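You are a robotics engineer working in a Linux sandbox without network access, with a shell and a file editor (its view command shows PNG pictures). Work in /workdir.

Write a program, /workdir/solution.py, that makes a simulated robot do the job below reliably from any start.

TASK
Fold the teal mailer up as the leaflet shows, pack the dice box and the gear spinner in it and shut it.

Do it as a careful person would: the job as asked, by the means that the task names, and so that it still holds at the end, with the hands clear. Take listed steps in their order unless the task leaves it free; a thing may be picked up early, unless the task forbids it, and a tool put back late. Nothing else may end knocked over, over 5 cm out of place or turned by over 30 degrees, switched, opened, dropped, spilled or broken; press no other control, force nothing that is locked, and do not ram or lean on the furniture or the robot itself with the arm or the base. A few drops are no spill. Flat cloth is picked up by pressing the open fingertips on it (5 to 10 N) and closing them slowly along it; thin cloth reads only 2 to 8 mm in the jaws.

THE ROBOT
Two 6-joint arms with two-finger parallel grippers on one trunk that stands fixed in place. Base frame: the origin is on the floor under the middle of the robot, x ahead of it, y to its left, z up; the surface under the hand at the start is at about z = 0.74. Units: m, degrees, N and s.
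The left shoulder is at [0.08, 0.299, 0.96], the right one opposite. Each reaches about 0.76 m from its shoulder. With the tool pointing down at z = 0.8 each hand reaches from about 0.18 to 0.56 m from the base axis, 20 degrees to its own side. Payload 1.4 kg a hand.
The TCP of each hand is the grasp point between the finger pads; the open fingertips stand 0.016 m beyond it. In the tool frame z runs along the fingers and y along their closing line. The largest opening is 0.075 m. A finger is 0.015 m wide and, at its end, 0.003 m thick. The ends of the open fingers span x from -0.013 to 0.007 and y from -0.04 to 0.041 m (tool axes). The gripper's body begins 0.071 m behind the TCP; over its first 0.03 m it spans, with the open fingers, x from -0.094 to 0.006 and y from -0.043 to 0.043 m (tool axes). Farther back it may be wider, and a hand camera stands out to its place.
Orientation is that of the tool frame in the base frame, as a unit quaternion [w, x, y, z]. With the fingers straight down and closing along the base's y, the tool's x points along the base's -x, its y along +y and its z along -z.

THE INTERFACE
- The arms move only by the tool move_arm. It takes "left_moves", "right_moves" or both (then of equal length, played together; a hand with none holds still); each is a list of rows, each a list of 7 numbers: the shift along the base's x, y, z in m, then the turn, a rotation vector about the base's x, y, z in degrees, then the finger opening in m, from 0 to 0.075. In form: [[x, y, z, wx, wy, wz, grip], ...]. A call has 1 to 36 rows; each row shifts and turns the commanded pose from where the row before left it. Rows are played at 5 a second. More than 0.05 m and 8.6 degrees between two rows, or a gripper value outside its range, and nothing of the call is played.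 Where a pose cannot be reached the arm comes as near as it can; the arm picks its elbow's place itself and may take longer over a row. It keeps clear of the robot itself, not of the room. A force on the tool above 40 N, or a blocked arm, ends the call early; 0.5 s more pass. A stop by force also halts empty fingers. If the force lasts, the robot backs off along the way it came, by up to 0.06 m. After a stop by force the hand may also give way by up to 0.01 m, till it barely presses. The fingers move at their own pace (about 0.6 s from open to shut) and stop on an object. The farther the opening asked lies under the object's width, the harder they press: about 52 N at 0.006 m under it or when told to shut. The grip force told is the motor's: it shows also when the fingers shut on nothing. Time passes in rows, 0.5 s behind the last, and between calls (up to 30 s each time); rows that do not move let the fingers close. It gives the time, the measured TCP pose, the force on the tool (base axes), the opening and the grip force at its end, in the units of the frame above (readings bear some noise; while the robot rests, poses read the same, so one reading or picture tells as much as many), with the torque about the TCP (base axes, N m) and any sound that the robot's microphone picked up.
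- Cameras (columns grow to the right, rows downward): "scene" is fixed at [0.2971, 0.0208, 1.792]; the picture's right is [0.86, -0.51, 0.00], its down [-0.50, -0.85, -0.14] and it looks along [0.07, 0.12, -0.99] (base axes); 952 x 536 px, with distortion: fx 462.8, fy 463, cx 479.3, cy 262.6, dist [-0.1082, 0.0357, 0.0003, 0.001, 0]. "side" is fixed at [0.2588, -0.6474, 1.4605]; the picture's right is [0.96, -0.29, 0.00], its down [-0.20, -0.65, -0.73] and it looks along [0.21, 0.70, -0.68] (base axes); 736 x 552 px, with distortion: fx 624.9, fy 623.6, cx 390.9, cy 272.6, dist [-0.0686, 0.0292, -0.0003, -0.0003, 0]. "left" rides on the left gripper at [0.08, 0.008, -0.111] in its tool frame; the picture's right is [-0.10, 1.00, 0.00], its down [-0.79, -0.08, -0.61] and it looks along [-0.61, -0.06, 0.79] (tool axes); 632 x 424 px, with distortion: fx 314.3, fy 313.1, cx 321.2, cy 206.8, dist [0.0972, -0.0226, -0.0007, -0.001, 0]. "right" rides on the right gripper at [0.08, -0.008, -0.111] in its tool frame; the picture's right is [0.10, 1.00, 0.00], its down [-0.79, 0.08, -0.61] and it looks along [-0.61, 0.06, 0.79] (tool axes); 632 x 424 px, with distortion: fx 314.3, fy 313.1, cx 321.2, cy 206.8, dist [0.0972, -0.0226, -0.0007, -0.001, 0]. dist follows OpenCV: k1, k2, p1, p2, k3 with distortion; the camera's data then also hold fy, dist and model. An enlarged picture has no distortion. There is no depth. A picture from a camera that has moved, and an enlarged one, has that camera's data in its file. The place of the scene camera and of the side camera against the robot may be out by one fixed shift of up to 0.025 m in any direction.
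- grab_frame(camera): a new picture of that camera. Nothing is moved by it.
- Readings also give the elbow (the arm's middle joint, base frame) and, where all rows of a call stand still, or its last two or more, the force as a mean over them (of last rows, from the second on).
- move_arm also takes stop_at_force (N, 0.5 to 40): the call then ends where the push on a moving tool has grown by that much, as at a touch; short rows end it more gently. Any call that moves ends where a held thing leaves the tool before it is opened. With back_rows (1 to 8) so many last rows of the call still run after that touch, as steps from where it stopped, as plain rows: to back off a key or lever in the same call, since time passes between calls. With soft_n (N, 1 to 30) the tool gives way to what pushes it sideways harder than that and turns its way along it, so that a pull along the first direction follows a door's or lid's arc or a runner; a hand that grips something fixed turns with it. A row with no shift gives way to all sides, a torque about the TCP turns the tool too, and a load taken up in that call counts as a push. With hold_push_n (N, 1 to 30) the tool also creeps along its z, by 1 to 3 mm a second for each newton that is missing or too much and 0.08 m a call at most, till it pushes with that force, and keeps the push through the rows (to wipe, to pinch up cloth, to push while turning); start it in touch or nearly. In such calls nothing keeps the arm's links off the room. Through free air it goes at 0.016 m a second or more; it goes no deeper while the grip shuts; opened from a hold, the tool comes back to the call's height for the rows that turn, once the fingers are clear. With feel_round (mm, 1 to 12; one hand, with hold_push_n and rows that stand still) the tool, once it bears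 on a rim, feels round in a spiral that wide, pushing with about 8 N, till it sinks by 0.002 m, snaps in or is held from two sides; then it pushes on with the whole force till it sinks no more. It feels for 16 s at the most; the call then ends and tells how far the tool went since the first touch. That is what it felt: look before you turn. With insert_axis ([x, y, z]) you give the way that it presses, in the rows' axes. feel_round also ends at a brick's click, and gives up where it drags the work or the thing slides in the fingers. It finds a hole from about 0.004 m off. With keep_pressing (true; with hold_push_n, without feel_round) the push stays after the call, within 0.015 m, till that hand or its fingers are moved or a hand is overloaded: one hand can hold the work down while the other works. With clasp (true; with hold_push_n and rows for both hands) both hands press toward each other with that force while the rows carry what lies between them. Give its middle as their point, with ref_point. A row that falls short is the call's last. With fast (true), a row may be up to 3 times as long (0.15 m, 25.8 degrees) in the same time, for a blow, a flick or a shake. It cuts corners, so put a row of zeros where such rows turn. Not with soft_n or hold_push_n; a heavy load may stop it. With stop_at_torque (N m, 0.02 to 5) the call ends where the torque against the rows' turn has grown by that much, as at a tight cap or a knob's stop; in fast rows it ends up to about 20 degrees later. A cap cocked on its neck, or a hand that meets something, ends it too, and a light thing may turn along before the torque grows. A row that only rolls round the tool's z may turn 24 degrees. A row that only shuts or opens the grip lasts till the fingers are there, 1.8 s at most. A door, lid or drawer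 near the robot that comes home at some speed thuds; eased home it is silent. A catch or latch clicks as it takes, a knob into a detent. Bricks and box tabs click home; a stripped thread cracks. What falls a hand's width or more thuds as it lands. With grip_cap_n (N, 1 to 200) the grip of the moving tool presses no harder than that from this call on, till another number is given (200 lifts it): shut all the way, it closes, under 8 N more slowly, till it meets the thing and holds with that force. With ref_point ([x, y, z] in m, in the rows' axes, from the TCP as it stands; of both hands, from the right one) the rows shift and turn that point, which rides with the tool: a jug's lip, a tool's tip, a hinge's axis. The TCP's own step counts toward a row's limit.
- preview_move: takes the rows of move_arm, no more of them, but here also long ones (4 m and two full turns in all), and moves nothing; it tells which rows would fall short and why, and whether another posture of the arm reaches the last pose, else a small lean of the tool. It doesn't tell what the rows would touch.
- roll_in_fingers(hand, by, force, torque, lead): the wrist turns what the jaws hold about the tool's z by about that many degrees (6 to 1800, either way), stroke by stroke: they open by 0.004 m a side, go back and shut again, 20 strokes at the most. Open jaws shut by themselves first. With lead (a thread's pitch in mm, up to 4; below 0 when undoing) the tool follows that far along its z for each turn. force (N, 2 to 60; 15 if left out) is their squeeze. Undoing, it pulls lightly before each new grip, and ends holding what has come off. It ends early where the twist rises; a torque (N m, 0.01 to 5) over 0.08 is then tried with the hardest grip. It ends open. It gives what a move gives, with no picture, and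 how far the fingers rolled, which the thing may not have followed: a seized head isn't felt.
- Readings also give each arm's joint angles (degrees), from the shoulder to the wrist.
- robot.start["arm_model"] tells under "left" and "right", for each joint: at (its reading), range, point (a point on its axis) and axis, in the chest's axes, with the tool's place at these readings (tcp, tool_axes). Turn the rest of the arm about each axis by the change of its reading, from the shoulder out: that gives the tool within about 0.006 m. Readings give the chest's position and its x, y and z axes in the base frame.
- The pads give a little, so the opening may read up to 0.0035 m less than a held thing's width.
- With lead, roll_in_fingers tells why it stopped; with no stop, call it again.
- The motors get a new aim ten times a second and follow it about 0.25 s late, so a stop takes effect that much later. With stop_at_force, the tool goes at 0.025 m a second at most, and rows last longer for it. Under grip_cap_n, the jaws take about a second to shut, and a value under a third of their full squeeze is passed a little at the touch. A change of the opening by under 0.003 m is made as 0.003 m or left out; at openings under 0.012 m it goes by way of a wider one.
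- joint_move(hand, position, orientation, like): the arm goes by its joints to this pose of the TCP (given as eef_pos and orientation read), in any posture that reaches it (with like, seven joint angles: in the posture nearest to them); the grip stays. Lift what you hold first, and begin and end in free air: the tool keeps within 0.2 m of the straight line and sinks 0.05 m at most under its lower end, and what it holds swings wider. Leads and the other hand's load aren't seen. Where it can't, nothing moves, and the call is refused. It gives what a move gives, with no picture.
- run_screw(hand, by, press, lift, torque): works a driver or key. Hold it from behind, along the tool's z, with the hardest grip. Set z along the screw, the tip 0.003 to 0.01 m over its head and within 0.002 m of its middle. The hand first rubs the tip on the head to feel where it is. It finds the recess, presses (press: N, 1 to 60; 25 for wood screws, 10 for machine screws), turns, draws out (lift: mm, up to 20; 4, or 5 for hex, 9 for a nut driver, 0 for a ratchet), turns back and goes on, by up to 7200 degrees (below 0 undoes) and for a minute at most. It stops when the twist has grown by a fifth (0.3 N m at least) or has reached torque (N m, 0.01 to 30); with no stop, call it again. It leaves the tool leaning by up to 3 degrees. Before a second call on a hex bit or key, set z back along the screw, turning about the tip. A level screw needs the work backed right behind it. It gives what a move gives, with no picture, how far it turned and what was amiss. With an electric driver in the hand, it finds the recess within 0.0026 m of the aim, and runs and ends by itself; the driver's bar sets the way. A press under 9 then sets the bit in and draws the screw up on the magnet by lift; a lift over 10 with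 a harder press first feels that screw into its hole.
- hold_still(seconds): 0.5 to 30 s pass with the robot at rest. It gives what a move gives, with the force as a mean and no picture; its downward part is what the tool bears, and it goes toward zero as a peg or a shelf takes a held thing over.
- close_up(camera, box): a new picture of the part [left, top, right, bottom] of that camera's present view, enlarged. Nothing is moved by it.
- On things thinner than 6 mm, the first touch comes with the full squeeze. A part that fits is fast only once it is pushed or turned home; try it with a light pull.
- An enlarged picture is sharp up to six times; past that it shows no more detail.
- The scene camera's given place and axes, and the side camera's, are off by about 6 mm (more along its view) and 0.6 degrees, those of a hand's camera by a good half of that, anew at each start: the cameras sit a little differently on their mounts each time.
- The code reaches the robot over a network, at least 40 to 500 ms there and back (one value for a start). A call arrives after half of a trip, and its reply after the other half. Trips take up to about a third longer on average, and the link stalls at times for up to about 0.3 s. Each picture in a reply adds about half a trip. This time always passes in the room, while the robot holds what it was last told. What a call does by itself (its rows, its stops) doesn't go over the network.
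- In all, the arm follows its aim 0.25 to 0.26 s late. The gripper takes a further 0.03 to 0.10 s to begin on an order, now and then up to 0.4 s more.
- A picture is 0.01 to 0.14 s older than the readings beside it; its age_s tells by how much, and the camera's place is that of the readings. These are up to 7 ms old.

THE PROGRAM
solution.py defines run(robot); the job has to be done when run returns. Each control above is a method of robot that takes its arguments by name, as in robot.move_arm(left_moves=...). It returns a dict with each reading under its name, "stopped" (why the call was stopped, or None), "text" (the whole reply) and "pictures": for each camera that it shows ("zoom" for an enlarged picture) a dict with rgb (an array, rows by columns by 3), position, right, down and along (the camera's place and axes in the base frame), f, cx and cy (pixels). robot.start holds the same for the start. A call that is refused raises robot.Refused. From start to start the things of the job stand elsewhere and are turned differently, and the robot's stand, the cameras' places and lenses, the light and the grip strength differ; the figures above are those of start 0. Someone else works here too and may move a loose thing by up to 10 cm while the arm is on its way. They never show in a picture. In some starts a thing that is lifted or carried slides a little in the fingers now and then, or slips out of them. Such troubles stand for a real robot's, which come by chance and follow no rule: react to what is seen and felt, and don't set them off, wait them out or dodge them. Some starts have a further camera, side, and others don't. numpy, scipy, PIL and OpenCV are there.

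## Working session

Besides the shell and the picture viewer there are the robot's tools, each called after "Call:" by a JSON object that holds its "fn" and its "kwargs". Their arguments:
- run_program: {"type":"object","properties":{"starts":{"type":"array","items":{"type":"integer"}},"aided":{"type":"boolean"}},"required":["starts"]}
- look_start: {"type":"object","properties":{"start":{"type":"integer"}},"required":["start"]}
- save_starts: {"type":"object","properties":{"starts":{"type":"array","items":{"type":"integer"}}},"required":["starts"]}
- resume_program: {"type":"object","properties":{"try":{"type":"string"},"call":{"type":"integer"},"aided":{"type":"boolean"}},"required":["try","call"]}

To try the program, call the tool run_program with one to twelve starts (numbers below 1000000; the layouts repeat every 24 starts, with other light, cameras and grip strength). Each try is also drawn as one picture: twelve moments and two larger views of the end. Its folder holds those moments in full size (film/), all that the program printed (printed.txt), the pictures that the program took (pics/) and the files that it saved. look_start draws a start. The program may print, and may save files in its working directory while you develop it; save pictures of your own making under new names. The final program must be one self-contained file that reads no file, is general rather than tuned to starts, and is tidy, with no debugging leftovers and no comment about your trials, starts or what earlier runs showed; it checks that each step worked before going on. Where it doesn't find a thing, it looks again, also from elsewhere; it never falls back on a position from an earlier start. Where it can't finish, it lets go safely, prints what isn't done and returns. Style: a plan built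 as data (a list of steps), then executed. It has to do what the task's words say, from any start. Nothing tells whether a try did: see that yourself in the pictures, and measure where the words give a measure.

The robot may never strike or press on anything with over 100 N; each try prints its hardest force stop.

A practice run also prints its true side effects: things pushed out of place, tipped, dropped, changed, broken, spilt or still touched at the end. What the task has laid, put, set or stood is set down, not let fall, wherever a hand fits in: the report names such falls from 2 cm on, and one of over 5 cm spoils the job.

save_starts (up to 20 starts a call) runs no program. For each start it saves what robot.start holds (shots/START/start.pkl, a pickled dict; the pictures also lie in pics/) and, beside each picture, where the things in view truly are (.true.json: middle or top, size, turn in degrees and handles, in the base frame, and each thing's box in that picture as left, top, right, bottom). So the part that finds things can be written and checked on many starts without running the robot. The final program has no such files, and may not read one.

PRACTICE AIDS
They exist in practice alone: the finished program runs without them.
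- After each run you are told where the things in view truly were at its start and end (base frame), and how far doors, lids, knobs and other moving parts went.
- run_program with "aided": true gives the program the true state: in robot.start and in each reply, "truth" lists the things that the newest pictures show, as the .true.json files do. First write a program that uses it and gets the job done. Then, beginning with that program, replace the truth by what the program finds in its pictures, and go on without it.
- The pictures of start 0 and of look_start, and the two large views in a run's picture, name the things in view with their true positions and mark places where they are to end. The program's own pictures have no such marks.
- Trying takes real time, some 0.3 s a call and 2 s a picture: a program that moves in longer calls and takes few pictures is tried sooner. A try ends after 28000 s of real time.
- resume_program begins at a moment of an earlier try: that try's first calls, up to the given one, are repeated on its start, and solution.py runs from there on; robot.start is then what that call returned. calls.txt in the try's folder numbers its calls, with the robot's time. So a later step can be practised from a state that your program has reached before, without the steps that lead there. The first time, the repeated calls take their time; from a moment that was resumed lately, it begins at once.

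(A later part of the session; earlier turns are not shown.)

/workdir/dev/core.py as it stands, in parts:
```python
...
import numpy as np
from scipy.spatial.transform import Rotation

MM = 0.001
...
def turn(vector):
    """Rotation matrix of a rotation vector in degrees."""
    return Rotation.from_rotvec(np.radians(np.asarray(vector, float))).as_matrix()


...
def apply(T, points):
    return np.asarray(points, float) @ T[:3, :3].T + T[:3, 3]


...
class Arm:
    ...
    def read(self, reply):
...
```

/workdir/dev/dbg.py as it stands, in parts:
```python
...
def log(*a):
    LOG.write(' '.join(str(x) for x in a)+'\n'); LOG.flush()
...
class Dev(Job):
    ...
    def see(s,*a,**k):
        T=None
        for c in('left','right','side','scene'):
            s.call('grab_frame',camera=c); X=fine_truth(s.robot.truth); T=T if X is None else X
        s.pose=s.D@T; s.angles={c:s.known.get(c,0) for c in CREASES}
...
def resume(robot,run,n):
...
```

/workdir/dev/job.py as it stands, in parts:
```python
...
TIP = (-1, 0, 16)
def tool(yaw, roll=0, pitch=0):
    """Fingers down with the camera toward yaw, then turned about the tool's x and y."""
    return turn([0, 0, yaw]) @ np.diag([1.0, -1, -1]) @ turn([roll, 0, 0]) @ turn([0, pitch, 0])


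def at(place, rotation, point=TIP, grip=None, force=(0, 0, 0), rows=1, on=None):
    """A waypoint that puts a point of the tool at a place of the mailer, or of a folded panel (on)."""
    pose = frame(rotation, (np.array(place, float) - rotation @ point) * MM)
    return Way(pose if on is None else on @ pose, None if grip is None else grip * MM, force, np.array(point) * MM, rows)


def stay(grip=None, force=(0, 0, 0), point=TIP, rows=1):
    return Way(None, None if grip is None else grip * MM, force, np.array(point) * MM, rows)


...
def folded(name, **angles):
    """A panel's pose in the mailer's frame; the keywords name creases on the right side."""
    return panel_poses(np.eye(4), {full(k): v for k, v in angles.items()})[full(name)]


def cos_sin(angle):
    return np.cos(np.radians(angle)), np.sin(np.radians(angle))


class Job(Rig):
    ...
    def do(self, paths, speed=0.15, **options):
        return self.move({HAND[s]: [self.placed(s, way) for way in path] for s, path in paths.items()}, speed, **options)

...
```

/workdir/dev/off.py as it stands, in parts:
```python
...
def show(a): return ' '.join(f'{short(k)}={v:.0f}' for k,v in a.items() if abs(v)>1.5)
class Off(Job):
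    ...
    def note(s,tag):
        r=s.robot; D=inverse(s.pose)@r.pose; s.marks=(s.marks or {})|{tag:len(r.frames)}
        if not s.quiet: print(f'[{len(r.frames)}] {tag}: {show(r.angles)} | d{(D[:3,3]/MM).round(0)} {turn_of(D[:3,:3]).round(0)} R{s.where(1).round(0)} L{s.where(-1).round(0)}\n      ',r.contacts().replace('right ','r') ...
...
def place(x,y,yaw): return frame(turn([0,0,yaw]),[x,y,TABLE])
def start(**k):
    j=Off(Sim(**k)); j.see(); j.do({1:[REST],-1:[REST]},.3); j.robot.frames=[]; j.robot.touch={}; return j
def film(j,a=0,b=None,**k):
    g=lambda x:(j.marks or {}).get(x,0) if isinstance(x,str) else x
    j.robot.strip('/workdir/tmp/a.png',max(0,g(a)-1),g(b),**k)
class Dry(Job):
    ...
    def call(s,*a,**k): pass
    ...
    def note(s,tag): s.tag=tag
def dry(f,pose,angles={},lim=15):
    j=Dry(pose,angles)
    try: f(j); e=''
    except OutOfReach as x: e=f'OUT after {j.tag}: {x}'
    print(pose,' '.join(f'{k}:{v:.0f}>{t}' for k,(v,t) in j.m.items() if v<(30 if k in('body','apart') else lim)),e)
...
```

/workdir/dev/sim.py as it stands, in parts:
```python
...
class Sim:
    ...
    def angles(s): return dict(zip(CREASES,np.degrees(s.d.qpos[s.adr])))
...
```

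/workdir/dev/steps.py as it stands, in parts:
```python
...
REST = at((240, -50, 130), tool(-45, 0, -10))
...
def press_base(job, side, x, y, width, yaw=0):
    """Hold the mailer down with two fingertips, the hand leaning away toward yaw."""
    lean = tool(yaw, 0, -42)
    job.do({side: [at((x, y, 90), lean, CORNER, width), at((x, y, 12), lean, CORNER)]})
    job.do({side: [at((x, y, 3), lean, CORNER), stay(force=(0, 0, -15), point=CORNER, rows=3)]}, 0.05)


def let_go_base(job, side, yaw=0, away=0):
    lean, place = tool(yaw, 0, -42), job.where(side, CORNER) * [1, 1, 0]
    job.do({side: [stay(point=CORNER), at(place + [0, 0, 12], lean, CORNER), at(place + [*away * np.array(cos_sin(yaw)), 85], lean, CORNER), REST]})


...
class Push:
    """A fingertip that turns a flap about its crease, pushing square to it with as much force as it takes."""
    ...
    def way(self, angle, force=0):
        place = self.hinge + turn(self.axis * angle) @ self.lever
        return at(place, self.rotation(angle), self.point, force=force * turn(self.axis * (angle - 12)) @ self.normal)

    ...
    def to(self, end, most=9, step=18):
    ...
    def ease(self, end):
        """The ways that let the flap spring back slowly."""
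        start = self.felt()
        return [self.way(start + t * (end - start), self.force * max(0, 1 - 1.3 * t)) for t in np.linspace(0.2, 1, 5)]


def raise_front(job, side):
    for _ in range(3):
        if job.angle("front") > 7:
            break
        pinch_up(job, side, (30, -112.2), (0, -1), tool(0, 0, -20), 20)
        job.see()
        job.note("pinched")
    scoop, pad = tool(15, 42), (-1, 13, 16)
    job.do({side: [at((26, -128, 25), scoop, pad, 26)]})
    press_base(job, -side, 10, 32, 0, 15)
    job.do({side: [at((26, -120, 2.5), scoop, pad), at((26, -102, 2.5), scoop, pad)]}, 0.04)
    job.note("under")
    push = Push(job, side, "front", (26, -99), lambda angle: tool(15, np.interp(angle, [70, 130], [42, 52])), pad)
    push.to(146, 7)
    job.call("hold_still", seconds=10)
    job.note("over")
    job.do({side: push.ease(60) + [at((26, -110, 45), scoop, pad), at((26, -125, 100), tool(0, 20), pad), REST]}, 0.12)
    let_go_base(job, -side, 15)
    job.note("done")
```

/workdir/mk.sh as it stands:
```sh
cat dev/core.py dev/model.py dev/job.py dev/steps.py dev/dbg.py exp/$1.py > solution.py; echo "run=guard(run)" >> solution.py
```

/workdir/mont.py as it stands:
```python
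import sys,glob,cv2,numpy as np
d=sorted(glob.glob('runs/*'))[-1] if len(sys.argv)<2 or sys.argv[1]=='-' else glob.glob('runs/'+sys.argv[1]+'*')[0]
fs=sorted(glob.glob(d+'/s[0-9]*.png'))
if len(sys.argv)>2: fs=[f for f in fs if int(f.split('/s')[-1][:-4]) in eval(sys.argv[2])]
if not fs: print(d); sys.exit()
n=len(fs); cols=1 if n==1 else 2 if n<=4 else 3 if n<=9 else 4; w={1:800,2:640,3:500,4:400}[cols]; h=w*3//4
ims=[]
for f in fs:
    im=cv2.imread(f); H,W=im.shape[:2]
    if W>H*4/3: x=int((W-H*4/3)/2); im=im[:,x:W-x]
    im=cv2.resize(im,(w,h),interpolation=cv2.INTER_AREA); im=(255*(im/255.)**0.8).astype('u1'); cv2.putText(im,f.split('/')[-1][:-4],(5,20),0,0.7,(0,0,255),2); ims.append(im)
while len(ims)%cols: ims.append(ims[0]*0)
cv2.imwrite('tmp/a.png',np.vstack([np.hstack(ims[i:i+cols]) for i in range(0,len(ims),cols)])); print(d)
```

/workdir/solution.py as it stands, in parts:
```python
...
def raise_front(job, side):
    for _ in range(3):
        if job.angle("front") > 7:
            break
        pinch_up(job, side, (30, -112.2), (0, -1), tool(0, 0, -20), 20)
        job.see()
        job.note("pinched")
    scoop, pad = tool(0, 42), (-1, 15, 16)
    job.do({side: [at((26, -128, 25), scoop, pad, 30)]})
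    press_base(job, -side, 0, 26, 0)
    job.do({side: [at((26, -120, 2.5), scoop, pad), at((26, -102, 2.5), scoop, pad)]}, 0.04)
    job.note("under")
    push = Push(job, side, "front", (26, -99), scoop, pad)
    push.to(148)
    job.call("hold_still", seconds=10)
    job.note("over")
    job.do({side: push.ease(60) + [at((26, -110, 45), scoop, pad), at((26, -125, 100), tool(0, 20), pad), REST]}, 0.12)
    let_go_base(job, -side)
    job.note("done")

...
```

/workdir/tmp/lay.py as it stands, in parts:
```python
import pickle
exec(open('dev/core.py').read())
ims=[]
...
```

```bash
cd /workdir && cat > tmp/t.py <<'EOF'
exec(open('/workdir/dev/off.py').read())
def f(j,hx,hy,hyaw,sx,l1,w,syaw=0):
    scoop, pad = tool(syaw, 42), (-1, w/2, 16)
    j.do({1: [at((sx, -128, 25), scoop, pad, w)]})
    press_base(j, -1, hx, hy, 0, hyaw)
    push = Push(j, 1, "front", (sx, -99), lambda angle: tool(syaw, np.interp(angle, [70, 130], [42, l1])), pad)
    j.do({1:[push.way(a,4) for a in range(0,147,18)]})
for a in [(10,24,0,26,52,26,15),(10,24,0,26,52,26,25),(10,24,0,26,52,26,35),(18,24,0,26,52,26,25),(18,24,0,26,42,26,25),(18,24,0,26,60,26,25),(25,24,0,26,52,26,25)]:
    print(a,end=' '); dry(lambda j:f(j,*a),(.44,0,-90),{'back':72,'front':9})
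EOF
python3 tmp/t.py
```

```text
(10, 24, 0, 26, 52, 26, 15) (0.44, 0, -90) apart:0>0/L.plate~R.m1 
(10, 24, 0, 26, 52, 26, 25) (0.44, 0, -90) body:27>0 apart:8>0/L.plate~R.m1 
(10, 24, 0, 26, 52, 26, 35) (0.44, 0, -90) body:21>0 apart:16>0/L.plate~R.m0 
(18, 24, 0, 26, 52, 26, 25) (0.44, 0, -90) body:27>0 apart:14>0/L.plate~R.m1 
(18, 24, 0, 26, 42, 26, 25) (0.44, 0, -90) body:27>0 apart:9>0/L.plate~R.m2 
(18, 24, 0, 26, 60, 26, 25) (0.44, 0, -90) body:27>0 apart:17>0/L.plate~R.m1 
(25, 24, 0, 26, 52, 26, 25) (0.44, 0, -90) body:27>0 apart:19>0/L.plate~R.m2 
```

```bash
cd /workdir && python3 - <<'EOF'
s=open('dev/steps.py').read()
s=s.replace('tool(15, 42), (-1, 13, 16)','tool(22, 42), (-1, 13, 16)').replace('press_base(job, -side, 10, 32, 0, 15)','press_base(job, -side, 14, 24, 0)').replace('tool(15, np.interp','tool(22, np.interp').replace('let_go_base(job, -side, 15)','let_go_base(job, -side)')
s+='''

HEEL = (-6.5, 0, 16)


def fold_ear(job, side, end):
    """Push the ear at the back (end 1) or front (end -1) round against its wall; it springs back to about square."""
    def lean(angle):
        return tool(end * np.interp(angle, [0, 90, 170], [15, -5, -45]), 0, -np.interp(angle, [30, 90], [55, 44]))

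    push = Push(job, side, "back ear" if end > 0 else "front ear", (116, 82 * end), lean, HEEL)
    behind = push.hinge + push.lever - 14 * push.normal
    job.do({side: [at(behind + [35, 0, 70], lean(0), HEEL, 0), at(behind + [35, 0, 5], lean(0), HEEL), at(behind, lean(0), HEEL)]})
    job.do({side: [push.way(0)]}, 0.05)
    job.note("behind")
    push.to(172, 5, 24)
    job.call("hold_still", seconds=3)
    job.note("round")
    job.do({side: push.ease(60) + [at((125, 20 * end, 40), lean(60), HEEL), at((150, 0, 90), lean(60), HEEL)]}, 0.12)
    job.note("eased")


def fold_ears(job, side):
    press_base(job, -side, 10, 0, 40)
    for end in (1, -1):
        fold_ear(job, side, end)
    job.do({side: [REST]})
    let_go_base(job, -side)
    job.note("ears")
'''
open('dev/steps.py','w').write(s)
EOF
cat > tmp/t.py <<'EOF'
exec(open('/workdir/dev/off.py').read())
A={'back':72,'front':76,'lid':-8,'right wing':6}
dry(lambda j:fold_ears(j,1),(.45,0,-90),A)
j=start(pose=(.45,0,-90),angles=A); fold_ears(j,1); film(j,'0',n=12,eyes=((.15,-.35,.4),))
EOF
python3 tmp/t.py
```

```text
(0.45, 0, -90) r4:13>0 OUT after 0: the right hand cannot reach [ 0.53  -0.167  0.839]Traceback (most recent call last):
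  File "/workdir/tmp/t.py", line 4, in <module>
    j=start(pose=(.45,0,-90),angles=A); fold_ears(j,1); film(j,'0',n=12,eyes=((.15,-.35,.4),))
                                        ~~~~~~~~~^^^^^
  File "steps", line 213, in fold_ears
  File "steps", line 200, in fold_ear
  File "job", line 48, in do
  File "core", line 440, in move
  File "<string>", line 21, in rows
  File "core", line 393, in rows
offline.OutOfReach: the right hand cannot reach [ 0.53  -0.167  0.839]
```

```bash
cd /workdir && sed -i 's/\[15, -5, -45\]/[-5, -10, -45]/' dev/steps.py && cat > tmp/t.py <<'EOF'
exec(open('/workdir/dev/off.py').read())
A={'back':72,'front':76,'lid':-8,'right wing':6}
for x in(.38,.40,.42,.44,.46): dry(lambda j:fold_ears(j,1),(x,0,-90),A)
j=start(pose=(.43,0,-90),angles=A); fold_ears(j,1); film(j,'0',n=12,eyes=((.15,-.35,.4),))
EOF
python3 tmp/t.py
```

```text
(0.38, 0, -90) r6:6>behind 
(0.4, 0, -90) r6:4>behind 
(0.42, 0, -90) r6:2>behind 
(0.44, 0, -90) r6:1>behind 
(0.46, 0, -90) r4:12>behind r6:-0>behind 
[43] behind: front=75 back=70 lid=-8 rbe=12 rw=6 | d[ 0.  0. -0.] [-0. -0. -0.] R[119.  64.  26.] L[ 5. -2.  7.]
       L.m0~base:7.2 L.p0~base:15.7 R.m0~rback ear:0.3
22>33 f2.0 r37; 57>60 f1.0 r38; 84>84 f1.0 r36; 108>106 f1.1 r36; 130>129 f1.4 r33; 153>156 f1.5 r32; 172>175 f1.0 r32; [93] round: front=75 back=48 lid=-7 rbe=155 rw=5 | d[-0.  0. -0.] [ 0. -0.  0.] R[50. 56. 31.] L[ 4. -2.  7.]
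       L.m0~base:8.8 L.p0~base:9.7 R.m0~rback ear:1.9 R.p0~rback ear:2.8
[110] eased: front=75 back=62 lid=-7 rbe=81 rw=5 | d[-0.  0. -0.] [ 0. -0.  0.] R[154.   0.  88.] L[ 4. -2.  7.]
       L.m0~base:8.8 L.p0~base:8.8 R.m0~rback ear:0.9 R.p0~rback ear:2.1
[126] behind: front=75 back=62 lid=-7 rfe=10 rbe=81 rw=5 | d[-0.  0. -0.] [ 0. -0.  0.] R[119. -61.  26.] L[ 4. -2.  7.]
       L.m0~base:8.3 L.p0~base:8.7 R.p0~rfront ear:0.4
22>37 f2.0 r40; 61>65 f1.0 r40; 89>90 f1.0 r39; 114>111 f1.0 r38; 135>133 f1.4 r37; 157>159 f1.7 r35;    near limit right [  26.   53.   79.   66.   49. -116.]
172>171 f1.5 r35; [177] round: front=57 back=62 lid=-7 rfe=157 rbe=81 rw=5 | d[-0.  0. -0.] [-0. -0.  0.] R[ 49. -50.  32.] L[ 4. -2.  7.]
       L.m0~base:8.7 L.p0~base:11.1 R.m0~rfront ear:2.7 R.p0~rfront ear:1.7
[193] eased: front=68 back=62 lid=-7 rfe=82 rbe=81 rw=5 | d[-0.  0. -0.] [-0. -0.  0.] R[155.   3.  88.] L[ 4. -2.  7.]
       L.m0~base:7.5 L.p0~base:11.1 R.m0~rfront ear:2.1 R.p0~rfront ear:0.8
[223] ears: front=68 back=62 lid=-7 rfe=82 rbe=81 rw=5 | d[-0.  0. -0.] [-0. -0.  0.] R[240. -50. 130.] L[241. -50. 130.]
       L.m0~base:8.2 L.p0~base:9.1
```

```bash
cd /workdir && sed -i 's/\[-5, -10, -45\]/[-5, -10, -35]/' dev/steps.py && cat > exp/f1.py <<'EOF'
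def run(robot):
    j=resume(robot,'034',114); j.see()
    j.snaps=[('round','side',(80,0,30),130),('ears','side')]
    raise_front(j,1); j.see(); j.note('end'); log(show(j.angles))
    fold_ears(j,1); j.see(); j.note('end'); log(show(j.angles))
EOF
sh mk.sh f1
```

```text
(no output)
```

Call:
{"fn": "resume_program", "kwargs": {"try": "034_start22", "call": 114, "aided": true}}

```text
start 22: the program ran to its end; ended at 276 s after 56 calls; force stops 0; side effects: none; picture: runs/036_start22/film.png
truly, at the start (base frame, m): teal mailer middle [0.38, 0.037, 0.741], turned -85.0 degrees; dice box middle [0.351, -0.26, 0.749], turned 95.0 degrees; teal mailer inside top [0.384, 0.037, 0.743], turned -85.0 degrees; gear spinner middle [0.537, 0.261, 0.748], turned 26.0 degrees; teal mailer right inner wall middle [0.397, -0.143, 0.741], turned to -0.0 degrees (shut 90.0, open 0.0); teal mailer right wall top middle [0.394, -0.11, 0.741], turned to -0.0 degrees (shut 90.0, open 0.0); teal mailer right outer wall middle [0.391, -0.076, 0.741], turned to -0.0 degrees (shut 90.0, open 0.0); teal mailer right front ear middle [0.309, -0.072, 0.741], turned to -0.0 degrees (shut 90.0, open 0.0); teal mailer right back ear middle [0.47, -0.058, 0.741], turned to 0.0 degrees (shut 90.0, open 0.0); teal mailer front wall middle [0.299, 0.03, 0.741], turned to 0.0 degrees (shut 90.0, open 0.0); teal mailer right lid wing middle [0.551, -0.042, 0.741], turned to 0.0 degrees (shut 90.0, open 0.0); teal mailer back wall middle [0.462, 0.045, 0.741], turned to -0.0 degrees (shut 90.0, open 0.0); teal mailer lid middle [0.542, 0.052, 0.741], turned to -0.0 degrees (shut 90.0, open 0.0); teal mailer left inner wall middle [0.364, 0.217, 0.741], turned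 to -0.0 degrees (shut 90.0, open 0.0); teal mailer left front ear middle [0.291, 0.132, 0.741], turned to -0.0 degrees (shut 90.0, open 0.0); teal mailer left outer wall middle [0.37, 0.151, 0.741], turned to -0.0 degrees (shut 90.0, open 0.0)
truly, at the end (base frame, m): teal mailer middle [0.466, -0.005, 0.741], turned -77.0 degrees; dice box middle [0.351, -0.275, 0.749], turned 90.0 degrees; teal mailer inside top [0.47, -0.004, 0.743], turned -77.0 degrees; gear spinner middle [0.537, 0.261, 0.748], turned 26.0 degrees; teal mailer left inner wall middle [0.426, 0.172, 0.742], turned to -0.0 degrees (shut 90.0, open 0.0); teal mailer left wall top middle [0.434, 0.14, 0.742], turned to 0.0 degrees (shut 90.0, open 0.0); teal mailer right inner wall middle [0.506, -0.181, 0.742], turned to 0.1 degrees (shut 90.0, open 0.0); teal mailer left front ear middle [0.389, 0.083, 0.77], turned to -0.6 degrees (shut 90.0, open 0.0); teal mailer right front ear middle [0.439, -0.115, 0.771], turned to 11.5 degrees (shut 90.0, open 0.0); teal mailer right wall top middle [0.498, -0.149, 0.742], turned to 0.6 degrees (shut 90.0, open 0.0); teal mailer left outer wall middle [0.441, 0.107, 0.742], turned to 0.2 degrees (shut 90.0, open 0.0); teal mailer right outer wall middle [0.491, -0.116, 0.742], turned to 0.0 degrees (shut 90.0, open 0.0); teal mailer left back ear middle [0.51, 0.11, 0.766], turned to -0.9 degrees (shut 90.0, open 0.0); teal mailer left lid wing middle [0.56, 0.113, 0.83], turned to 0.0 degrees (shut 90.0, open 0.0); teal mailer right back ear middle [0.531, -0.072, 0.778], turned to 88.7 degrees (shut 90.0, open 0.0); teal mailer right lid wing middle [0.6, -0.071, 0.832], turned to 6.0 degrees (shut 90.0, open 0.0)
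truly, parts that move: teal mailer right inner wall turns from 90 (shut) to 0 (open) degrees: -0 at the start, -0 to 0.1 on the way, 0.1 at the end; teal mailer right wall top turns from 90 (shut) to 0 (open) degrees: -0 at the start, -0 to 0.6 on the way, 0.6 at the end; teal mailer right outer wall turns from 90 (shut) to 0 (open) degrees: -0 at the start, -0.7 to 0.6 on the way, 0 at the end; teal mailer right front ear turns from 90 (shut) to 0 (open) degrees: -0 at the start, -8.5 to 26.2 on the way, 11.5 at the end; teal mailer right back ear turns from 90 (shut) to 0 (open) degrees: 0 at the start, -0.9 to 154.1 on the way, 88.7 at the end; teal mailer front wall turns from 90 (shut) to 0 (open) degrees: 0 at the start, 0 to 138.9 on the way, 82.4 at the end; teal mailer right lid wing turns from 90 (shut) to 0 (open) degrees: 0 at the start, 0 to 6 on the way, 6 at the end; teal mailer back wall turns from 90 (shut) to 0 (open) degrees: -0 at the start, -0 to 84.9 on the way, 56.9 at the end
```

```bash
cd /workdir && d=$(python3 mont.py) && cut -c1-190 $d/log.txt
```

```text
[122] 200s under: front=11 back=71 lid=-8 rw=6 | d[0. 0.] -0 z[(0, 0)] R[ 20. -99.  10.] [ 0. -6.  5.] w26 L[ 8. 25.  5.] [-0.  2. 16.] w0
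     push 19>12 f2.0 r51 ax2 [ 1.1 -0.3  3.1]
     push 30>24 f3.1 r50 ax3 [0.8 1.6 2.3]
     push 42>43 f4.1 r47 ax2 [1.  0.1 4. ]
     push 61>57 f3.8 r45 ax-0 [0.7 1.2 4.3]
     push 75>73 f4.5 r44 ax-5 [0.3 0.8 5.3]
     push 91>90 f4.7 r44 ax-4 [-0.3  4.1  1.1]
     push 108>112 f4.9 r50 ax-1 [0.5 2.2 0.4]
     push 130>133 f4.3 r51 ax-0 [ 0.7  0.4 -0.2]
     push 146>144 f3.9 r51 ax0 [ 0.   3.2 -4.1]
[132] 220s over: front=139 back=71 rfe=-8 lfe=-8 lid=-8 | d[3. 7.] 4 z[(0, 0)] R[22. -4. 43.] [ 1. -6.  5.] w26 L[ 7. 30.  5.] [ 1.  1. 14.] w0
[134] 229s done: rw=6 | d[3. 7.] 4 z[(0, 0)] R[241. -48. 129.] [ 0. -2.  1.] w26 L[238. -51. 127.] [ 1.  1. -1.] w0
[138] 229s end: rw=6 | d[ 0. -0.] 0 z[(0, 0)] R[233. -73. 129.] [ 0. -2.  1.] w26 L[244. -40. 127.] [ 1.  1. -1.] w0
front=82 back=71 lid=-8 rw=6
[142] 239s behind: rbe=6 front=82 back=73 rw=6 lid=-8 | d[ 0. -0.] 0 z[(0, 0)] R[118.  64.  21.] [ 0.  4. -1.] w0 L[3. 1. 6.] [ 0.  1. 16.] w40
     push 19>21 f2.0 r38 ax6 [-0.1 -1.8  0.5]
     push 45>46 f1.6 r39 ax7 [-0.9 -1.6  0.6]
     push 70>69 f1.5 r36 ax2 [-1.2 -1.3 -0.1]
     push 93>98 f1.6 r38 ax3 [-0.6 -0.7  0.5]
     push 122>124 f1.0 r36 ax1 [-0.6  0.1 -0.2]
     push 148>151 f1.0 r36 ax-0 [-0.  -0.3 -0.2]
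     push 172>173 f1.0 r37 ax-3 [ 0.1  0.1 -0. ]
[150] 250s round: rbe=154 front=82 back=50 rw=6 lid=-8 | d[ 0. -0.] 0 z[(0, 0)] R[46. 55. 31.] [ 1. -2.  1.] w0 L[ 4. -0.  5.] [ 1.  0. 15.] w40
     snap 1 side rbe=154 front=82 back=50 rw=6 lid=-8
[152] 253s eased: front=82 back=56 rbe=89 rw=6 | d[ 0. -0.] 0 z[(0, 0)] R[154.   0.  83.] [ 0.  2. -1.] w0 L[3. 0. 5.] [ 0.  1. 16.] w40
[154] 256s behind: rfe=7 front=86 back=56 rbe=89 lid=-8 | d[ 0. -0.] 0 z[(0, 0)] R[119. -58.  27.] [-1. -4.  1.] w0 L[3. 0. 5.] [ 0.  0. 16.] w40
     push 22>29 f2.0 r39 ax0 [-0.5  1.  -0.1]
     push 53>33 f1.0 r35 ax-1 [-3.1  2.1 -2.2]
     push 57>40 f4.1 r35 ax-1 [-4.3  3.4 -1.9]
     push 64>58 f5.0 r32 ax-1 [-4.   3.1 -0.8]
     push 82>69 f5.0 r25 ax-1 [-5.7  2.7 -2. ]
     push 93>67 f5.0 r25 ax-1 [-7.4  1.9 -3.2]
[161] 266s round: rfe=26 front=97 back=57 rbe=89 lid=-8 | d[-4.  7.] 5 z[(1, 0)] R[ 93. -32.  30.] [ 7. -5.  0.] w0 L[4. 3. 5.] [-1.  1. 17.] w40
     snap 2 side rfe=26 front=97 back=57 rbe=89 lid=-8
[163] 269s eased: front=82 back=57 rfe=12 rbe=89 lid=-8 | d[-4.  7.] 4 z[(0, 0)] R[152.   1.  85.] [-1. -3. -0.] w0 L[4. 2. 6.] [-1.  2. 16.] w40
[165] 275s ears: rfe=12 rbe=89 rw=6 | d[-4.  7.] 5 z[(0, 0)] R[241. -50. 129.] [-0. -0. -1.] w0 L[237. -51. 127.] [ 1.  4. -0.] w40
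     snap 3 side rfe=12 rbe=89 rw=6
[170] 275s end: rfe=12 rbe=89 rw=6 | d[0. 0.] 0 z[(0, 0)] R[240. -75. 129.] [-0. -0. -1.] w0 L[237. -39. 127.] [ 1.  4. -0.] w40
front=82 back=57 lid=-8 rfe=12 rbe=89 rw=6
```

View /workdir/tmp/a.png

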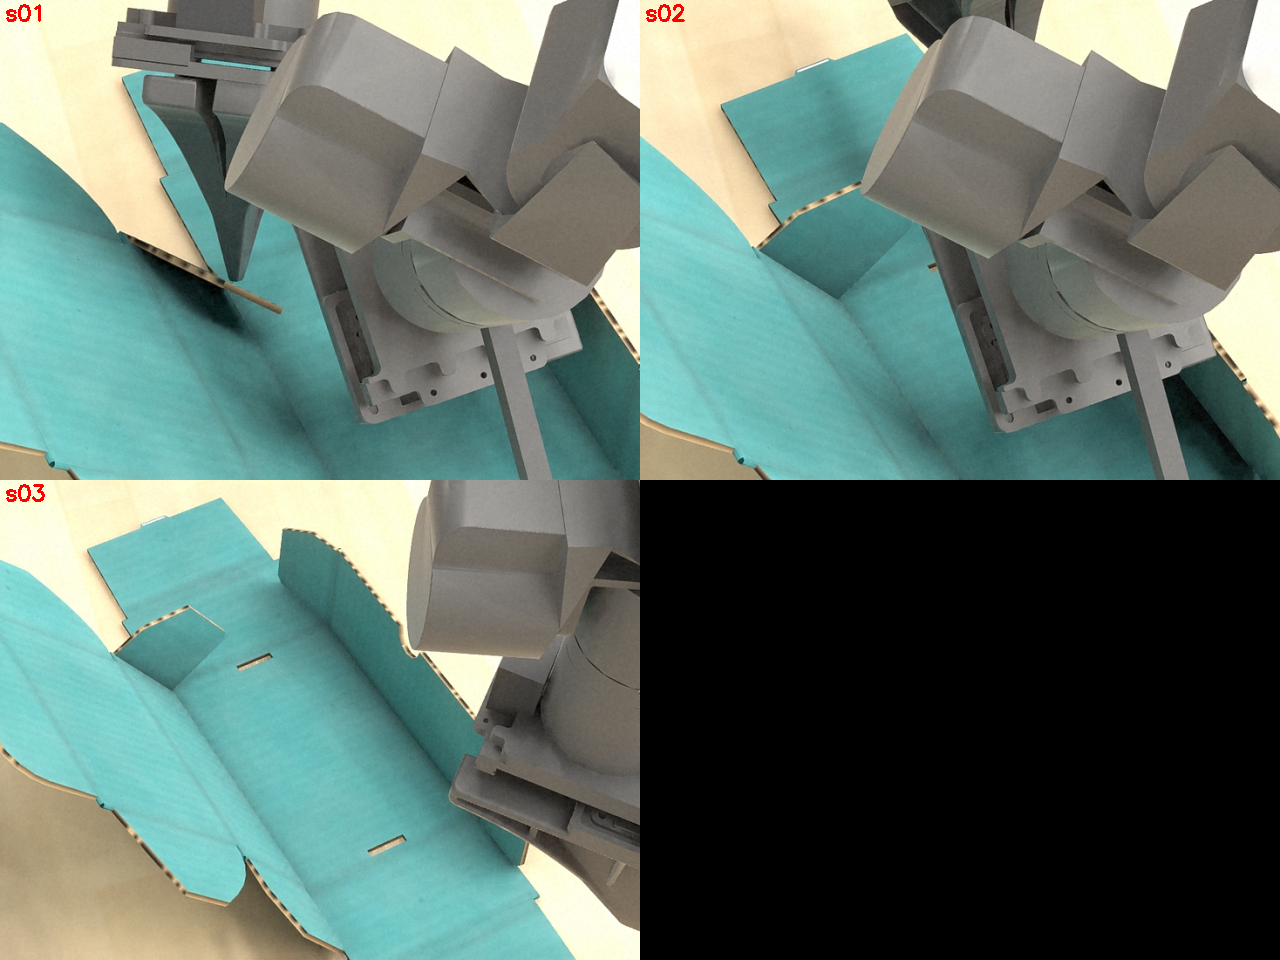

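```bash
cd /workdir
python3 - <<'EOF'
s=open('dev/job.py').read()
s=s.replace('''def cos_sin(angle):''','''def turning(angles, rotations):
    """The tool's rotation as a function of a flap's angle, through the given ones."""
    between = Slerp(angles, Rotation.from_matrix(np.array(rotations)))
    return lambda angle: between(np.clip(angle, angles[0], angles[-1])).as_matrix()


def cos_sin(angle):''')
open('dev/job.py','w').write(s)
s=open('dev/core.py').read()
s=s.replace('import Rotation','import Rotation, Slerp')
open('dev/core.py','w').write(s)
s=open('dev/steps.py').read()
a=s.index('HEEL = ')
s=s[:a]+'''def fold_ear(job, side, end):
    """Push the ear at the back (end 1) or front (end -1) round, low down; it springs back to about square."""
    first = tool(-90, -48) if end > 0 else turn([22, 0, 0]) @ tool(0, 0, -44)
    lean = turning([15, 75, 160], [first, tool(-10 * end, 0, -44), tool(-32 * end, 0, -44)])
    push = Push(job, side, "back ear" if end > 0 else "front ear", (118, 65.5 * end), lean, TIP)
    behind = push.hinge + push.lever - 17 * push.normal * [1, 1, 0]
    job.do({side: [at(behind + [35, 0, 70], first, grip=0), at(behind + [35, 0, 10], first), at(behind, first)]})
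    job.note("behind")
    push.to(160, 4, 24)
    job.call("hold_still", seconds=2)
    job.note("round")
    job.do({side: push.ease(60) + [at((125, 20 * end, 30), lean(75)), at((150, 0, 90), lean(75))]}, 0.12)
    job.note("eased")


def fold_ears(job, side):
    press_base(job, -side, 10, 0, 40)
    for end in (1, -1):
        fold_ear(job, side, end)
    job.do({side: [REST]})
    let_go_base(job, -side)
    job.note("ears")
'''
open('dev/steps.py','w').write(s)
EOF
cat > tmp/t.py <<'EOF'
exec(open('/workdir/dev/off.py').read())
print(tool(-90,-48))
A={'back':72,'front':82,'lid':-8,'right wing':6}
for x in((.40,0,-90),(.44,0,-90),(.466,0,-77),(.46,0,-100)): dry(lambda j:fold_ears(j,1),x,A)
j=start(pose=(.44,0,-90),angles=A); fold_ears(j,1); print(show(j.robot.peak))
EOF
python3 tmp/t.py
```

```text
[[ 0.    -0.669 -0.743]
 [-1.    -0.    -0.   ]
 [ 0.     0.743 -0.669]]
(0.4, 0, -90)  
(0.44, 0, -90)  
(0.466, 0, -77) r4:10>0 OUT after 0: the right hand cannot reach [ 0.523 -0.169  0.848]
(0.46, 0, -100) apart:30>behind/L.m2~R.m0 
[38] behind: front=81 back=70 lid=-8 rw=6 | d[ 0.  0. -0.] [-0. -0. -0.] R[116.  71.  11.] L[ 4. -2.  7.]
       L.m0~base:7.4 L.p0~base:15.1
3>13 f2.0 r39; 37>38 f1.0 r38; 62>41 f1.0 r46; 65>62 f4.0 r48; 86>73 f4.0 r39; 97>76 f4.0 r38; 100>77 f4.0 r36; [95] round: front=81 back=91 lid=2 rbe=80 rw=109 | d[-3.  1. -0.] [ 0. -0.  0.] R[89. 22. 23.] L[ 6. -1.  7.]
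       L.m0~base:7.5 L.p0~base:16.6 L.wrist4~lid:3.8 R.m0~rback ear:2.3 R.m2~rwing:4.4 R.p1~rwing:1.8 R.p2~rwing:5.9 R.plate~rwing:3.0 rback ear~router:1.6
[109] eased: front=81 back=70 rbe=39 rw=55 | d[-3.  1. -0.] [-0. -0.  0.] R[151.   1.  92.] L[ 6. -1.  7.]
       L.m0~base:6.0 L.p0~base:14.2 R.m0~rback ear:1.1 R.p2~rwing:2.6
[120] behind: front=81 back=70 rbe=39 rw=55 | d[-2.  1. -0.] [-0. -0.  0.] R[117. -72.  15.] L[ 6. -1.  7.]
       L.m0~base:6.9 L.p0~base:10.4
-0>18 f2.0 r40; 42>49 f1.0 r41; 73>76 f1.0 r42; 100>100 f1.0 r41; 124>120 f1.1 r41; 144>141 f1.6 r39; 160>151 f2.1 r38; 160>152 f3.5 r38; 160>153 f4.0 r38; [176] round: front=69 back=70 rfe=153 rbe=39 rw=56 | d[-3.  1. -0.] [-0. -0.  0.] R[ 46. -36.  23.] L[ 6. -1.  7.]
       L.m0~base:7.5 L.p0~base:12.3 R.m0~rfront ear:2.6 R.p0~rfront ear:1.8 R.wrist4~rwing:3.8
[189] eased: front=75 back=70 rfe=82 rbe=39 rw=55 | d[-3.  1. -0.] [-0. -0.  0.] R[151.   2.  93.] L[ 6. -1.  7.]
       L.m0~base:7.3 L.p0~base:11.9 R.m0~rfront ear:2.0
[219] ears: front=75 back=70 rfe=81 rbe=38 rw=55 | d[-3.  1. -0.] [-0. -0.  0.] R[240. -50. 131.] L[242. -50. 130.]
       L.m0~base:7.5 L.p0~base:9.6
front=85 back=93 lid=6 rfe=155 rbe=80 rw=109
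```

```bash
cd /workdir && python3 - <<'EOF'
s=open('dev/steps.py').read()
a=s.index('    first = tool(-90, -48)'); b=s.index('    push = Push(job, side, "back ear"')
s=s[:a]+'''    if end > 0:
        lean = turning([15, 90, 160], [tool(-100, -46), tool(-105, -46), tool(-135, -46)])
    else:
        lean = turning([15, 75, 160], [turn([22, 0, 0]) @ tool(0, 0, -44), tool(10, 0, -44), tool(32, 0, -44)])
    first = lean(0)
'''+s[b:]
s=s.replace('at((125, 20 * end, 30), lean(75)), at((150, 0, 90), lean(75))','at((135, 25 * end, 25), lean(75)), at((175, 10 * end, 90), lean(75))')
open('dev/steps.py','w').write(s)
EOF
python3 tmp/t.py
```

```text
[[ 0.    -0.669 -0.743]
 [-1.    -0.    -0.   ]
 [ 0.     0.743 -0.669]]
(0.4, 0, -90)  
(0.44, 0, -90)  
(0.466, 0, -77) r4:13>0 OUT after 0: the right hand cannot reach [ 0.546 -0.157  0.842]
(0.46, 0, -100) apart:30>behind/L.m2~R.m0 
[39] behind: front=81 back=70 lid=-8 rbe=2 rw=6 | d[ 0.  0. -0.] [ 0. -0. -0.] R[116.  72.  14.] L[ 4. -2.  7.]
       L.m0~base:7.5 L.p0~base:15.1
2>14 f2.0 r39; 38>40 f1.0 r39; 64>63 f1.0 r38; 87>85 f1.2 r36; 109>107 f1.5 r37; 131>130 f1.7 r36; 154>154 f1.9 r35; 160>160 f1.9 r36; [89] round: front=81 back=58 lid=-8 rbe=159 rw=5 | d[-0.  0. -0.] [ 0. -0.  0.] R[46. 43. 19.] L[ 4. -2.  7.]
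       L.m0~base:8.7 L.p0~base:10.0 R.m0~rback ear:2.9 R.p0~rback ear:0.7
[106] eased: front=81 back=61 lid=-7 rbe=83 rw=5 | d[-0.  0. -0.] [-0. -0.  0.] R[176.  12.  92.] L[ 4. -2.  7.]
       L.m0~base:8.5 L.p0~base:8.7 R.m0~rback ear:2.2
[129] behind: front=81 back=61 lid=-7 rbe=83 rw=5 | d[-0.  0. -0.] [ 0. -0.  0.] R[117. -72.  15.] L[ 4. -2.  7.]
       L.m0~base:8.3 L.p0~base:8.7
-0>17 f2.0 r40; 41>47 f1.0 r41; 71>74 f1.0 r41; 98>97 f1.0 r40; 121>118 f1.1 r39; 142>139 f1.6 r37; 160>160 f2.1 r36; [175] round: front=73 back=61 lid=-7 rfe=163 rbe=83 rw=5 | d[-0.  0. -0.] [-0. -0.  0.] R[ 46. -40.  19.] L[ 4. -2.  7.]
       L.m0~base:9.0 L.p0~base:11.0 R.m0~rfront ear:2.7 R.p0~rfront ear:1.7
[189] eased: front=75 back=61 lid=-7 rfe=85 rbe=83 rw=5 | d[-0.  0. -0.] [-0. -0.  0.] R[176.  -8.  92.] L[ 4. -2.  7.]
       L.m0~base:7.4 L.p0~base:10.4 R.m0~rfront ear:1.8 R.p0~rfront ear:0.2
[219] ears: front=75 back=61 lid=-7 rfe=85 rbe=83 rw=5 | d[-0.  0. -0.] [-0. -0.  0.] R[240. -50. 130.] L[242. -50. 130.]
       L.m0~base:8.1 L.p0~base:9.2
front=85 back=71 lid=-7 rfe=163 rbe=159 rw=6
```

```bash
cd /workdir && python3 - <<'EOF'
s=open('dev/steps.py').read()
a=s.index('def fold_ears(')
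s=s[:a]+'''def front_grip(angle, height=46, **more):
    """The fingers astride the front wall, the hand leaning to its own side."""
    return at((30, -51.5 - height, 1.35), turn([90, 0, 0]) @ tool(0, 0, -40), on=folded("front", front=angle), **more)


def hold_front(job, side, target, angle=86):
    """Take the front wall, set it upright and slide the mailer to target by it."""
    now = job.angle("front")
    job.do({side: [front_grip(now, 110, grip=45), front_grip(now, 70)]})
    job.do({side: [front_grip(now), stay(0, rows=5)]}, 0.08)
    job.pose = target
    job.do({side: [front_grip(angle)]}, 0.08)
    job.angles["front"] = angle
    job.note("held")


def let_go_front(job, side):
    angle = job.angle("front")
    job.do({side: [stay(45, rows=3), front_grip(angle, 110), REST]})


def fold_ears(job, side):
    for end in (1, -1):
        fold_ear(job, side, end)
    job.do({side: [REST]})
    job.note("ears")


def side_way(outer, top, inner, lean, grip, finger, force=0, reach=197):
    """The outer (finger 1) or inner (-1) fingertip on the inner wall, with the side's three creases at these angles."""
    wall = folded("inner", outer=outer, top=top, inner=inner)
    point = (-1, finger * -(grip / 2 + 1.5), 16)
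    return at(apply(wall, np.array([reach, -8, 0]) * MM) / MM, tool(-90, -lean, -10), point, grip, force * wall[:3, 2])


def fold_side(job, side):
    for _ in range(3):
        if job.angle("inner", side) > 7:
            break
        pinch_up(job, side, (209.6, -24), (1, 0), tool(-90, 0, -10), 24)
        job.see()
        job.note("pinched")
    scoop, pad = tool(-90, -42, -10), (-1, -14.5, 16)
    job.do({side: [at((228, -22, 30), scoop, pad, 26), at((218, -22, 3.5), scoop, pad)]})
    job.do({side: [at((200, -22, 3.5), scoop, pad)]}, 0.04)
    job.note("under")
    job.do({side: [side_way(a, a / 8, 10 + a / 8, 42, 26, 1, 1.3, 196) for a in range(5, 96, 15)]}, 0.1)
    job.note("up")
    job.do({side: [side_way(95, b, 22, 42, 26, 1, 2.5, 196) for b in (25, 40, 55)]}, 0.1)
    job.note("bent")
    job.do({side: [side_way(a, b, 12, 42, 26, 1, 0, 196) for a, b in ((75, 35), (55, 20), (35, 10), (20, 10))]}, 0.12)
    job.note("rest")
    job.do({side: [side_way(20, 10, 0, 42, 75, -1)] + [side_way(a, b, 12, 42, 75, -1, 1.3) for a, b in ((35, 20), (55, 25), (75, 30), (92, 35))]}, 0.12)
    job.note("again")
    job.do({side: [side_way(92, b, 20, lean, 75, -1, 2.5) for b, lean in ((45, 35), (60, 22), (75, 10), (90, 3))]}, 0.08)
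    job.note("level")
    for inner in (35, 50, 65, 80):
        x = apply(folded("inner", outer=92, top=90, inner=inner), np.array([195, 0, 0]) * MM)[0] / MM
        job.do({side: [side_way(92, 90, inner, 0, 86 - x, -1, 2.5, 195)]}, 0.05)
        job.note(f"rolled{inner}")
    job.do({side: [at((79.85, -8, 20), tool(-90, 0, -10), grip=0, rows=5)]})
    job.note("clicked")
    job.do({side: [stay(35, rows=3), at((79.85, -25, 100), tool(-90, 0, -10)), REST]})
    job.note("side")
'''
open('dev/steps.py','w').write(s)
EOF
cat > tmp/t.py <<'EOF'
exec(open('/workdir/dev/off.py').read())
pinch_up=lambda *a:0
A={'back':66,'front':82,'lid':-8,'right wing':6,'right inner':10}
def f(j): hold_front(j,-1,place(.41,0,-90)); fold_ears(j,1); fold_side(j,1); let_go_front(j,-1); j.note('end')
dry(f,(.466,0,-77),A)
j=start(pose=(.466,0,-77),angles=A); f(j); film(j,'under','side',n=12,eyes=((.1,-.45,.25),),at=(.08,0,.06))
EOF
python3 tmp/t.py
```

```text
(0.466, 0, -77)  
[30] held: front=83 back=57 lid=-8 rw=6 ri=10 | d[3. 2. 2.] [-2.  0. -0.] R[244.  61. 128.] L[ 29. -52.  49.]
       L.m0~front:30.1 L.m1~front:26.8 L.p0~front:35.8 L.p1~front:28.1
[48] behind: front=85 back=56 lid=-7 rbe=6 rw=6 ri=10 | d[ 0. -1.  2.] [-2.  0.  0.] R[118.  74.  13.] L[ 31. -55.  48.]
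       L.m0~front:29.6 L.m1~front:32.3 L.p0~front:34.8 L.p1~front:28.3 R.p0~rback ear:0.4
3>12 f2.0 r39; 36>35 f1.0 r38; 59>57 f1.1 r36; 81>80 f1.4 r36; 104>104 f1.6 r36; 128>130 f1.5 r36; 154>158 f1.2 r37; [93] round: front=84 back=54 lid=-4 rbe=141 rw=5 ri=9 | d[-7.  5.  1.] [-1.  0.  1.] R[46. 47. 26.] L[ 37. -50.  47.]
       L.m0~front:34.5 L.m1~front:34.0 L.p0~front:37.8 L.p1~front:35.5 R.m0~rback ear:3.0
[109] eased: front=84 back=57 lid=-4 rbe=72 rw=5 ri=9 | d[-0. -0.  2.] [-2.  0.  0.] R[176.  12.  92.] L[ 32. -55.  48.]
       L.m0~front:29.5 L.m1~front:32.9 L.p0~front:39.4 L.p1~front:28.8 R.m0~rback ear:1.6
[132] behind: front=84 back=56 lid=-4 rbe=72 rw=5 ri=9 | d[ 1. -1.  2.] [-2.  0. -0.] R[117. -71.  15.] L[ 31. -55.  48.]
       L.m0~front:29.5 L.m1~front:31.7 L.p0~front:35.0 L.p1~front:28.4
-0>18 f2.0 r41; 42>46 f1.0 r41; 70>72 f1.0 r42; 96>95 f1.0 r42; 119>116 f1.1 r41; 140>138 f1.6 r39; 160>159 f1.9 r39; [178] round: front=88 back=58 lid=-4 rfe=147 rbe=72 rw=5 ri=9 | d[ -1. -15.   1.] [-1.  0. -1.] R[ 44. -38.  15.] L[ 33. -67.  46.]
       L.m0~front:36.4 L.m1~front:33.4 L.p0~front:40.0 L.p1~front:36.3 R.m0~rfront ear:2.1 R.m1~rfront ear:0.2 R.p0~rfront ear:1.8
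[192] eased: front=84 back=57 lid=-4 rfe=77 rbe=72 rw=5 ri=9 | d[ 1. -3.  2.] [-2.  0. -0.] R[176.  -8.  92.] L[ 30. -57.  48.]
       L.m0~front:34.3 L.m1~front:31.6 L.p0~front:34.6 L.p1~front:28.6 R.m0~rfront ear:1.4
[204] ears: front=84 back=57 lid=-4 rfe=76 rbe=72 rw=5 ri=8 | d[ 1. -2.  2.] [-2.  0. -0.] R[240. -50. 130.] L[ 30. -57.  48.]
       L.m0~front:29.5 L.m1~front:25.2 L.p0~front:35.3 L.p1~front:19.5
[223] under: front=84 back=56 lid=-4 rfe=76 rbe=72 rw=5 ro=2 ri=8 | d[ 1. -2.  2.] [-2.  0. -0.] R[190. -22.  13.] L[ 31. -57.  48.]
       L.m0~front:28.4 L.m1~front:26.1 L.p0~front:34.5 L.p1~front:28.5 R.m0~table:1.8
[240] up: front=84 back=57 lid=-4 rfe=77 rbe=72 rw=4 ro=32 rt=16 ri=11 | d[-1. -2.  2.] [-2. -0.  0.] R[ 37.  -9. 113.] L[ 33. -57.  47.]
       L.m0~front:29.5 L.m1~front:25.6 L.p0~front:39.5 L.p1~front:20.0 R.m0~rinner:1.4 rback ear~router:0.5 rfront ear~router:0.9
[246] bent: front=84 back=56 lid=-4 rfe=77 rbe=72 rw=4 ro=32 rt=16 ri=11 | d[-0. -1.  2.] [-2.  0.  0.] R[ 22. -15.  70.] L[ 32. -56.  48.]
       L.m0~front:28.4 L.m1~front:25.6 L.p0~front:34.6 L.p1~front:28.8
[259] rest: front=84 back=56 lid=-4 rfe=76 rbe=72 rw=4 ro=20 rt=8 ri=5 | d[ 1. -2.  2.] [-2.  0. -0.] R[170.  -8.  63.] L[ 31. -56.  48.]
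       L.m0~front:29.0 L.m1~front:31.8 L.p0~front:34.7 L.p1~front:29.5 R.m0~rinner:0.3
[273] again: front=85 back=58 lid=-4 rfe=83 rbe=72 rw=4 ro=57 rt=11 ri=6 | d[-3. -2.  2.] [-1.  0.  0.] R[ 78. -10.  65.] L[ 34. -56.  47.]
       L.m0~front:31.5 L.m1~front:33.6 L.p0~front:38.2 L.p1~front:28.4 R.m0~rinner:1.2 R.m0~router:2.0 R.m0~table:2.4 R.m1~rinner:0.3 rfront ear~router:1.4
[282] level: front=85 back=58 lid=-4 rfe=82 rbe=72 rw=4 ro=53 rt=22 ri=15 | d[-3. -2.  2.] [-2.  0.  0.] R[ 83. -14.  36.] L[ 34. -57.  47.]
       L.m0~front:29.1 L.m1~front:32.9 L.p0~front:35.9 L.p1~front:25.0 R.m0~rinner:3.0 R.m0~router:1.4 R.m0~rtop:1.5 R.m1~rinner:2.7 R.m1~router:1.6 R.m1~rtop:0.5 R.m2~rinner:0.6 R.m3~rinner:0.6 rfront ear~router:0.9
[287] rolled35: front=86 back=59 lid=-4 rfe=85 rbe=72 rw=4 ro=61 rt=22 ri=13 | d[-7. -2.  1.] [-0.  1.  1.] R[ 88. -15.  33.] L[ 37. -57.  45.]
       L.m0~front:28.1 L.m1~front:28.1 L.p0~front:34.8 L.p1~front:23.8 R.m1~rinner:2.8 R.m2~rinner:0.9 R.plate~rinner:1.9 rfront ear~router:0.8
[291] rolled50: front=86 back=59 lid=-4 rfe=84 rbe=72 rw=4 ro=57 rt=27 ri=13 | d[-7. -2.  1.] [0. 1. 0.] R[ 96. -15.  30.] L[ 37. -56.  45.]
       L.m0~front:27.9 L.m1~front:33.0 L.p0~front:38.9 L.p1~front:24.2 R.m1~rinner:3.4 R.m1~rtop:2.1 R.p0~rfront ear:2.8 R.plate~rinner:6.2 rfront ear~router:3.2
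[295] rolled65: front=86 back=59 lid=-4 rfe=85 rbe=74 rw=4 ro=65 rt=30 | d[-6. -1.  2.] [0. 1. 0.] R[ 91. -15.  35.] L[ 37. -56.  46.]
       L.m0~front:28.1 L.m1~front:24.6 L.p0~front:39.3 L.p1~front:17.3 R.m0~rtop:2.7 R.m1~rinner:2.6 R.m1~rtop:4.0 R.p0~rfront ear:6.4 R.plate~rinner:11.5 rback ear~router:0.2 rfront ear~router:6.2
[299] rolled80: front=86 back=59 lid=-4 rfe=87 rbe=81 rw=4 ro=76 rt=16 | d[-6. -1.  2.] [0. 1. 0.] R[ 85. -14.  40.] L[ 36. -56.  47.]
       L.m0~front:28.8 L.m1~front:24.8 L.p0~front:38.4 L.p1~front:17.6 R.m0~rtop:3.5 R.m1~rinner:1.0 R.m1~rtop:2.7 R.p0~rfront ear:5.9 R.plate~rinner:13.9 rback ear~router:0.5 rfront ear~router:5.3
[307] clicked: front=86 back=59 lid=-4 rfe=89 rbe=90 rw=4 ro=91 rt=2 ri=-3 | d[-6. -1.  2.] [0. 1. 1.] R[ 76. -13.  43.] L[ 36. -55.  47.]
       L.m0~front:29.7 L.m1~front:24.9 L.p0~front:35.9 L.p1~front:24.4 R.m0~router:49.6 R.m0~rtop:10.5 R.m1~router:6.7 R.m1~rtop:10.5 R.p0~rfront ear:53.5 R.plate~rinner:12.9 rback ear~router:1.3 rfront ear~router:52.1
[322] side: front=83 back=56 lid=-4 rfe=77 rbe=73 rw=4 ro=40 rt=16 ri=11 | d[-0. -0.  3.] [-3.  0.  0.] R[242. -50. 131.] L[ 31. -55.  49.]
       L.m0~front:29.6 L.m1~front:33.5 L.p0~front:35.6 L.p1~front:28.4 R.m0~rinner:0.4 R.m0~rtop:1.6 R.m1~rinner:0.2 R.m1~rtop:4.5 R.plate~rinner:7.3 rback ear~router:0.8 rfront ear~router:0.8
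[339] end: front=83 back=57 lid=-4 rfe=77 rbe=72 rw=4 ro=40 rt=16 ri=11 | d[-0. -0. -0.] [-0. -0.  0.] R[242. -50. 131.] L[241. -50. 130.]
       
```

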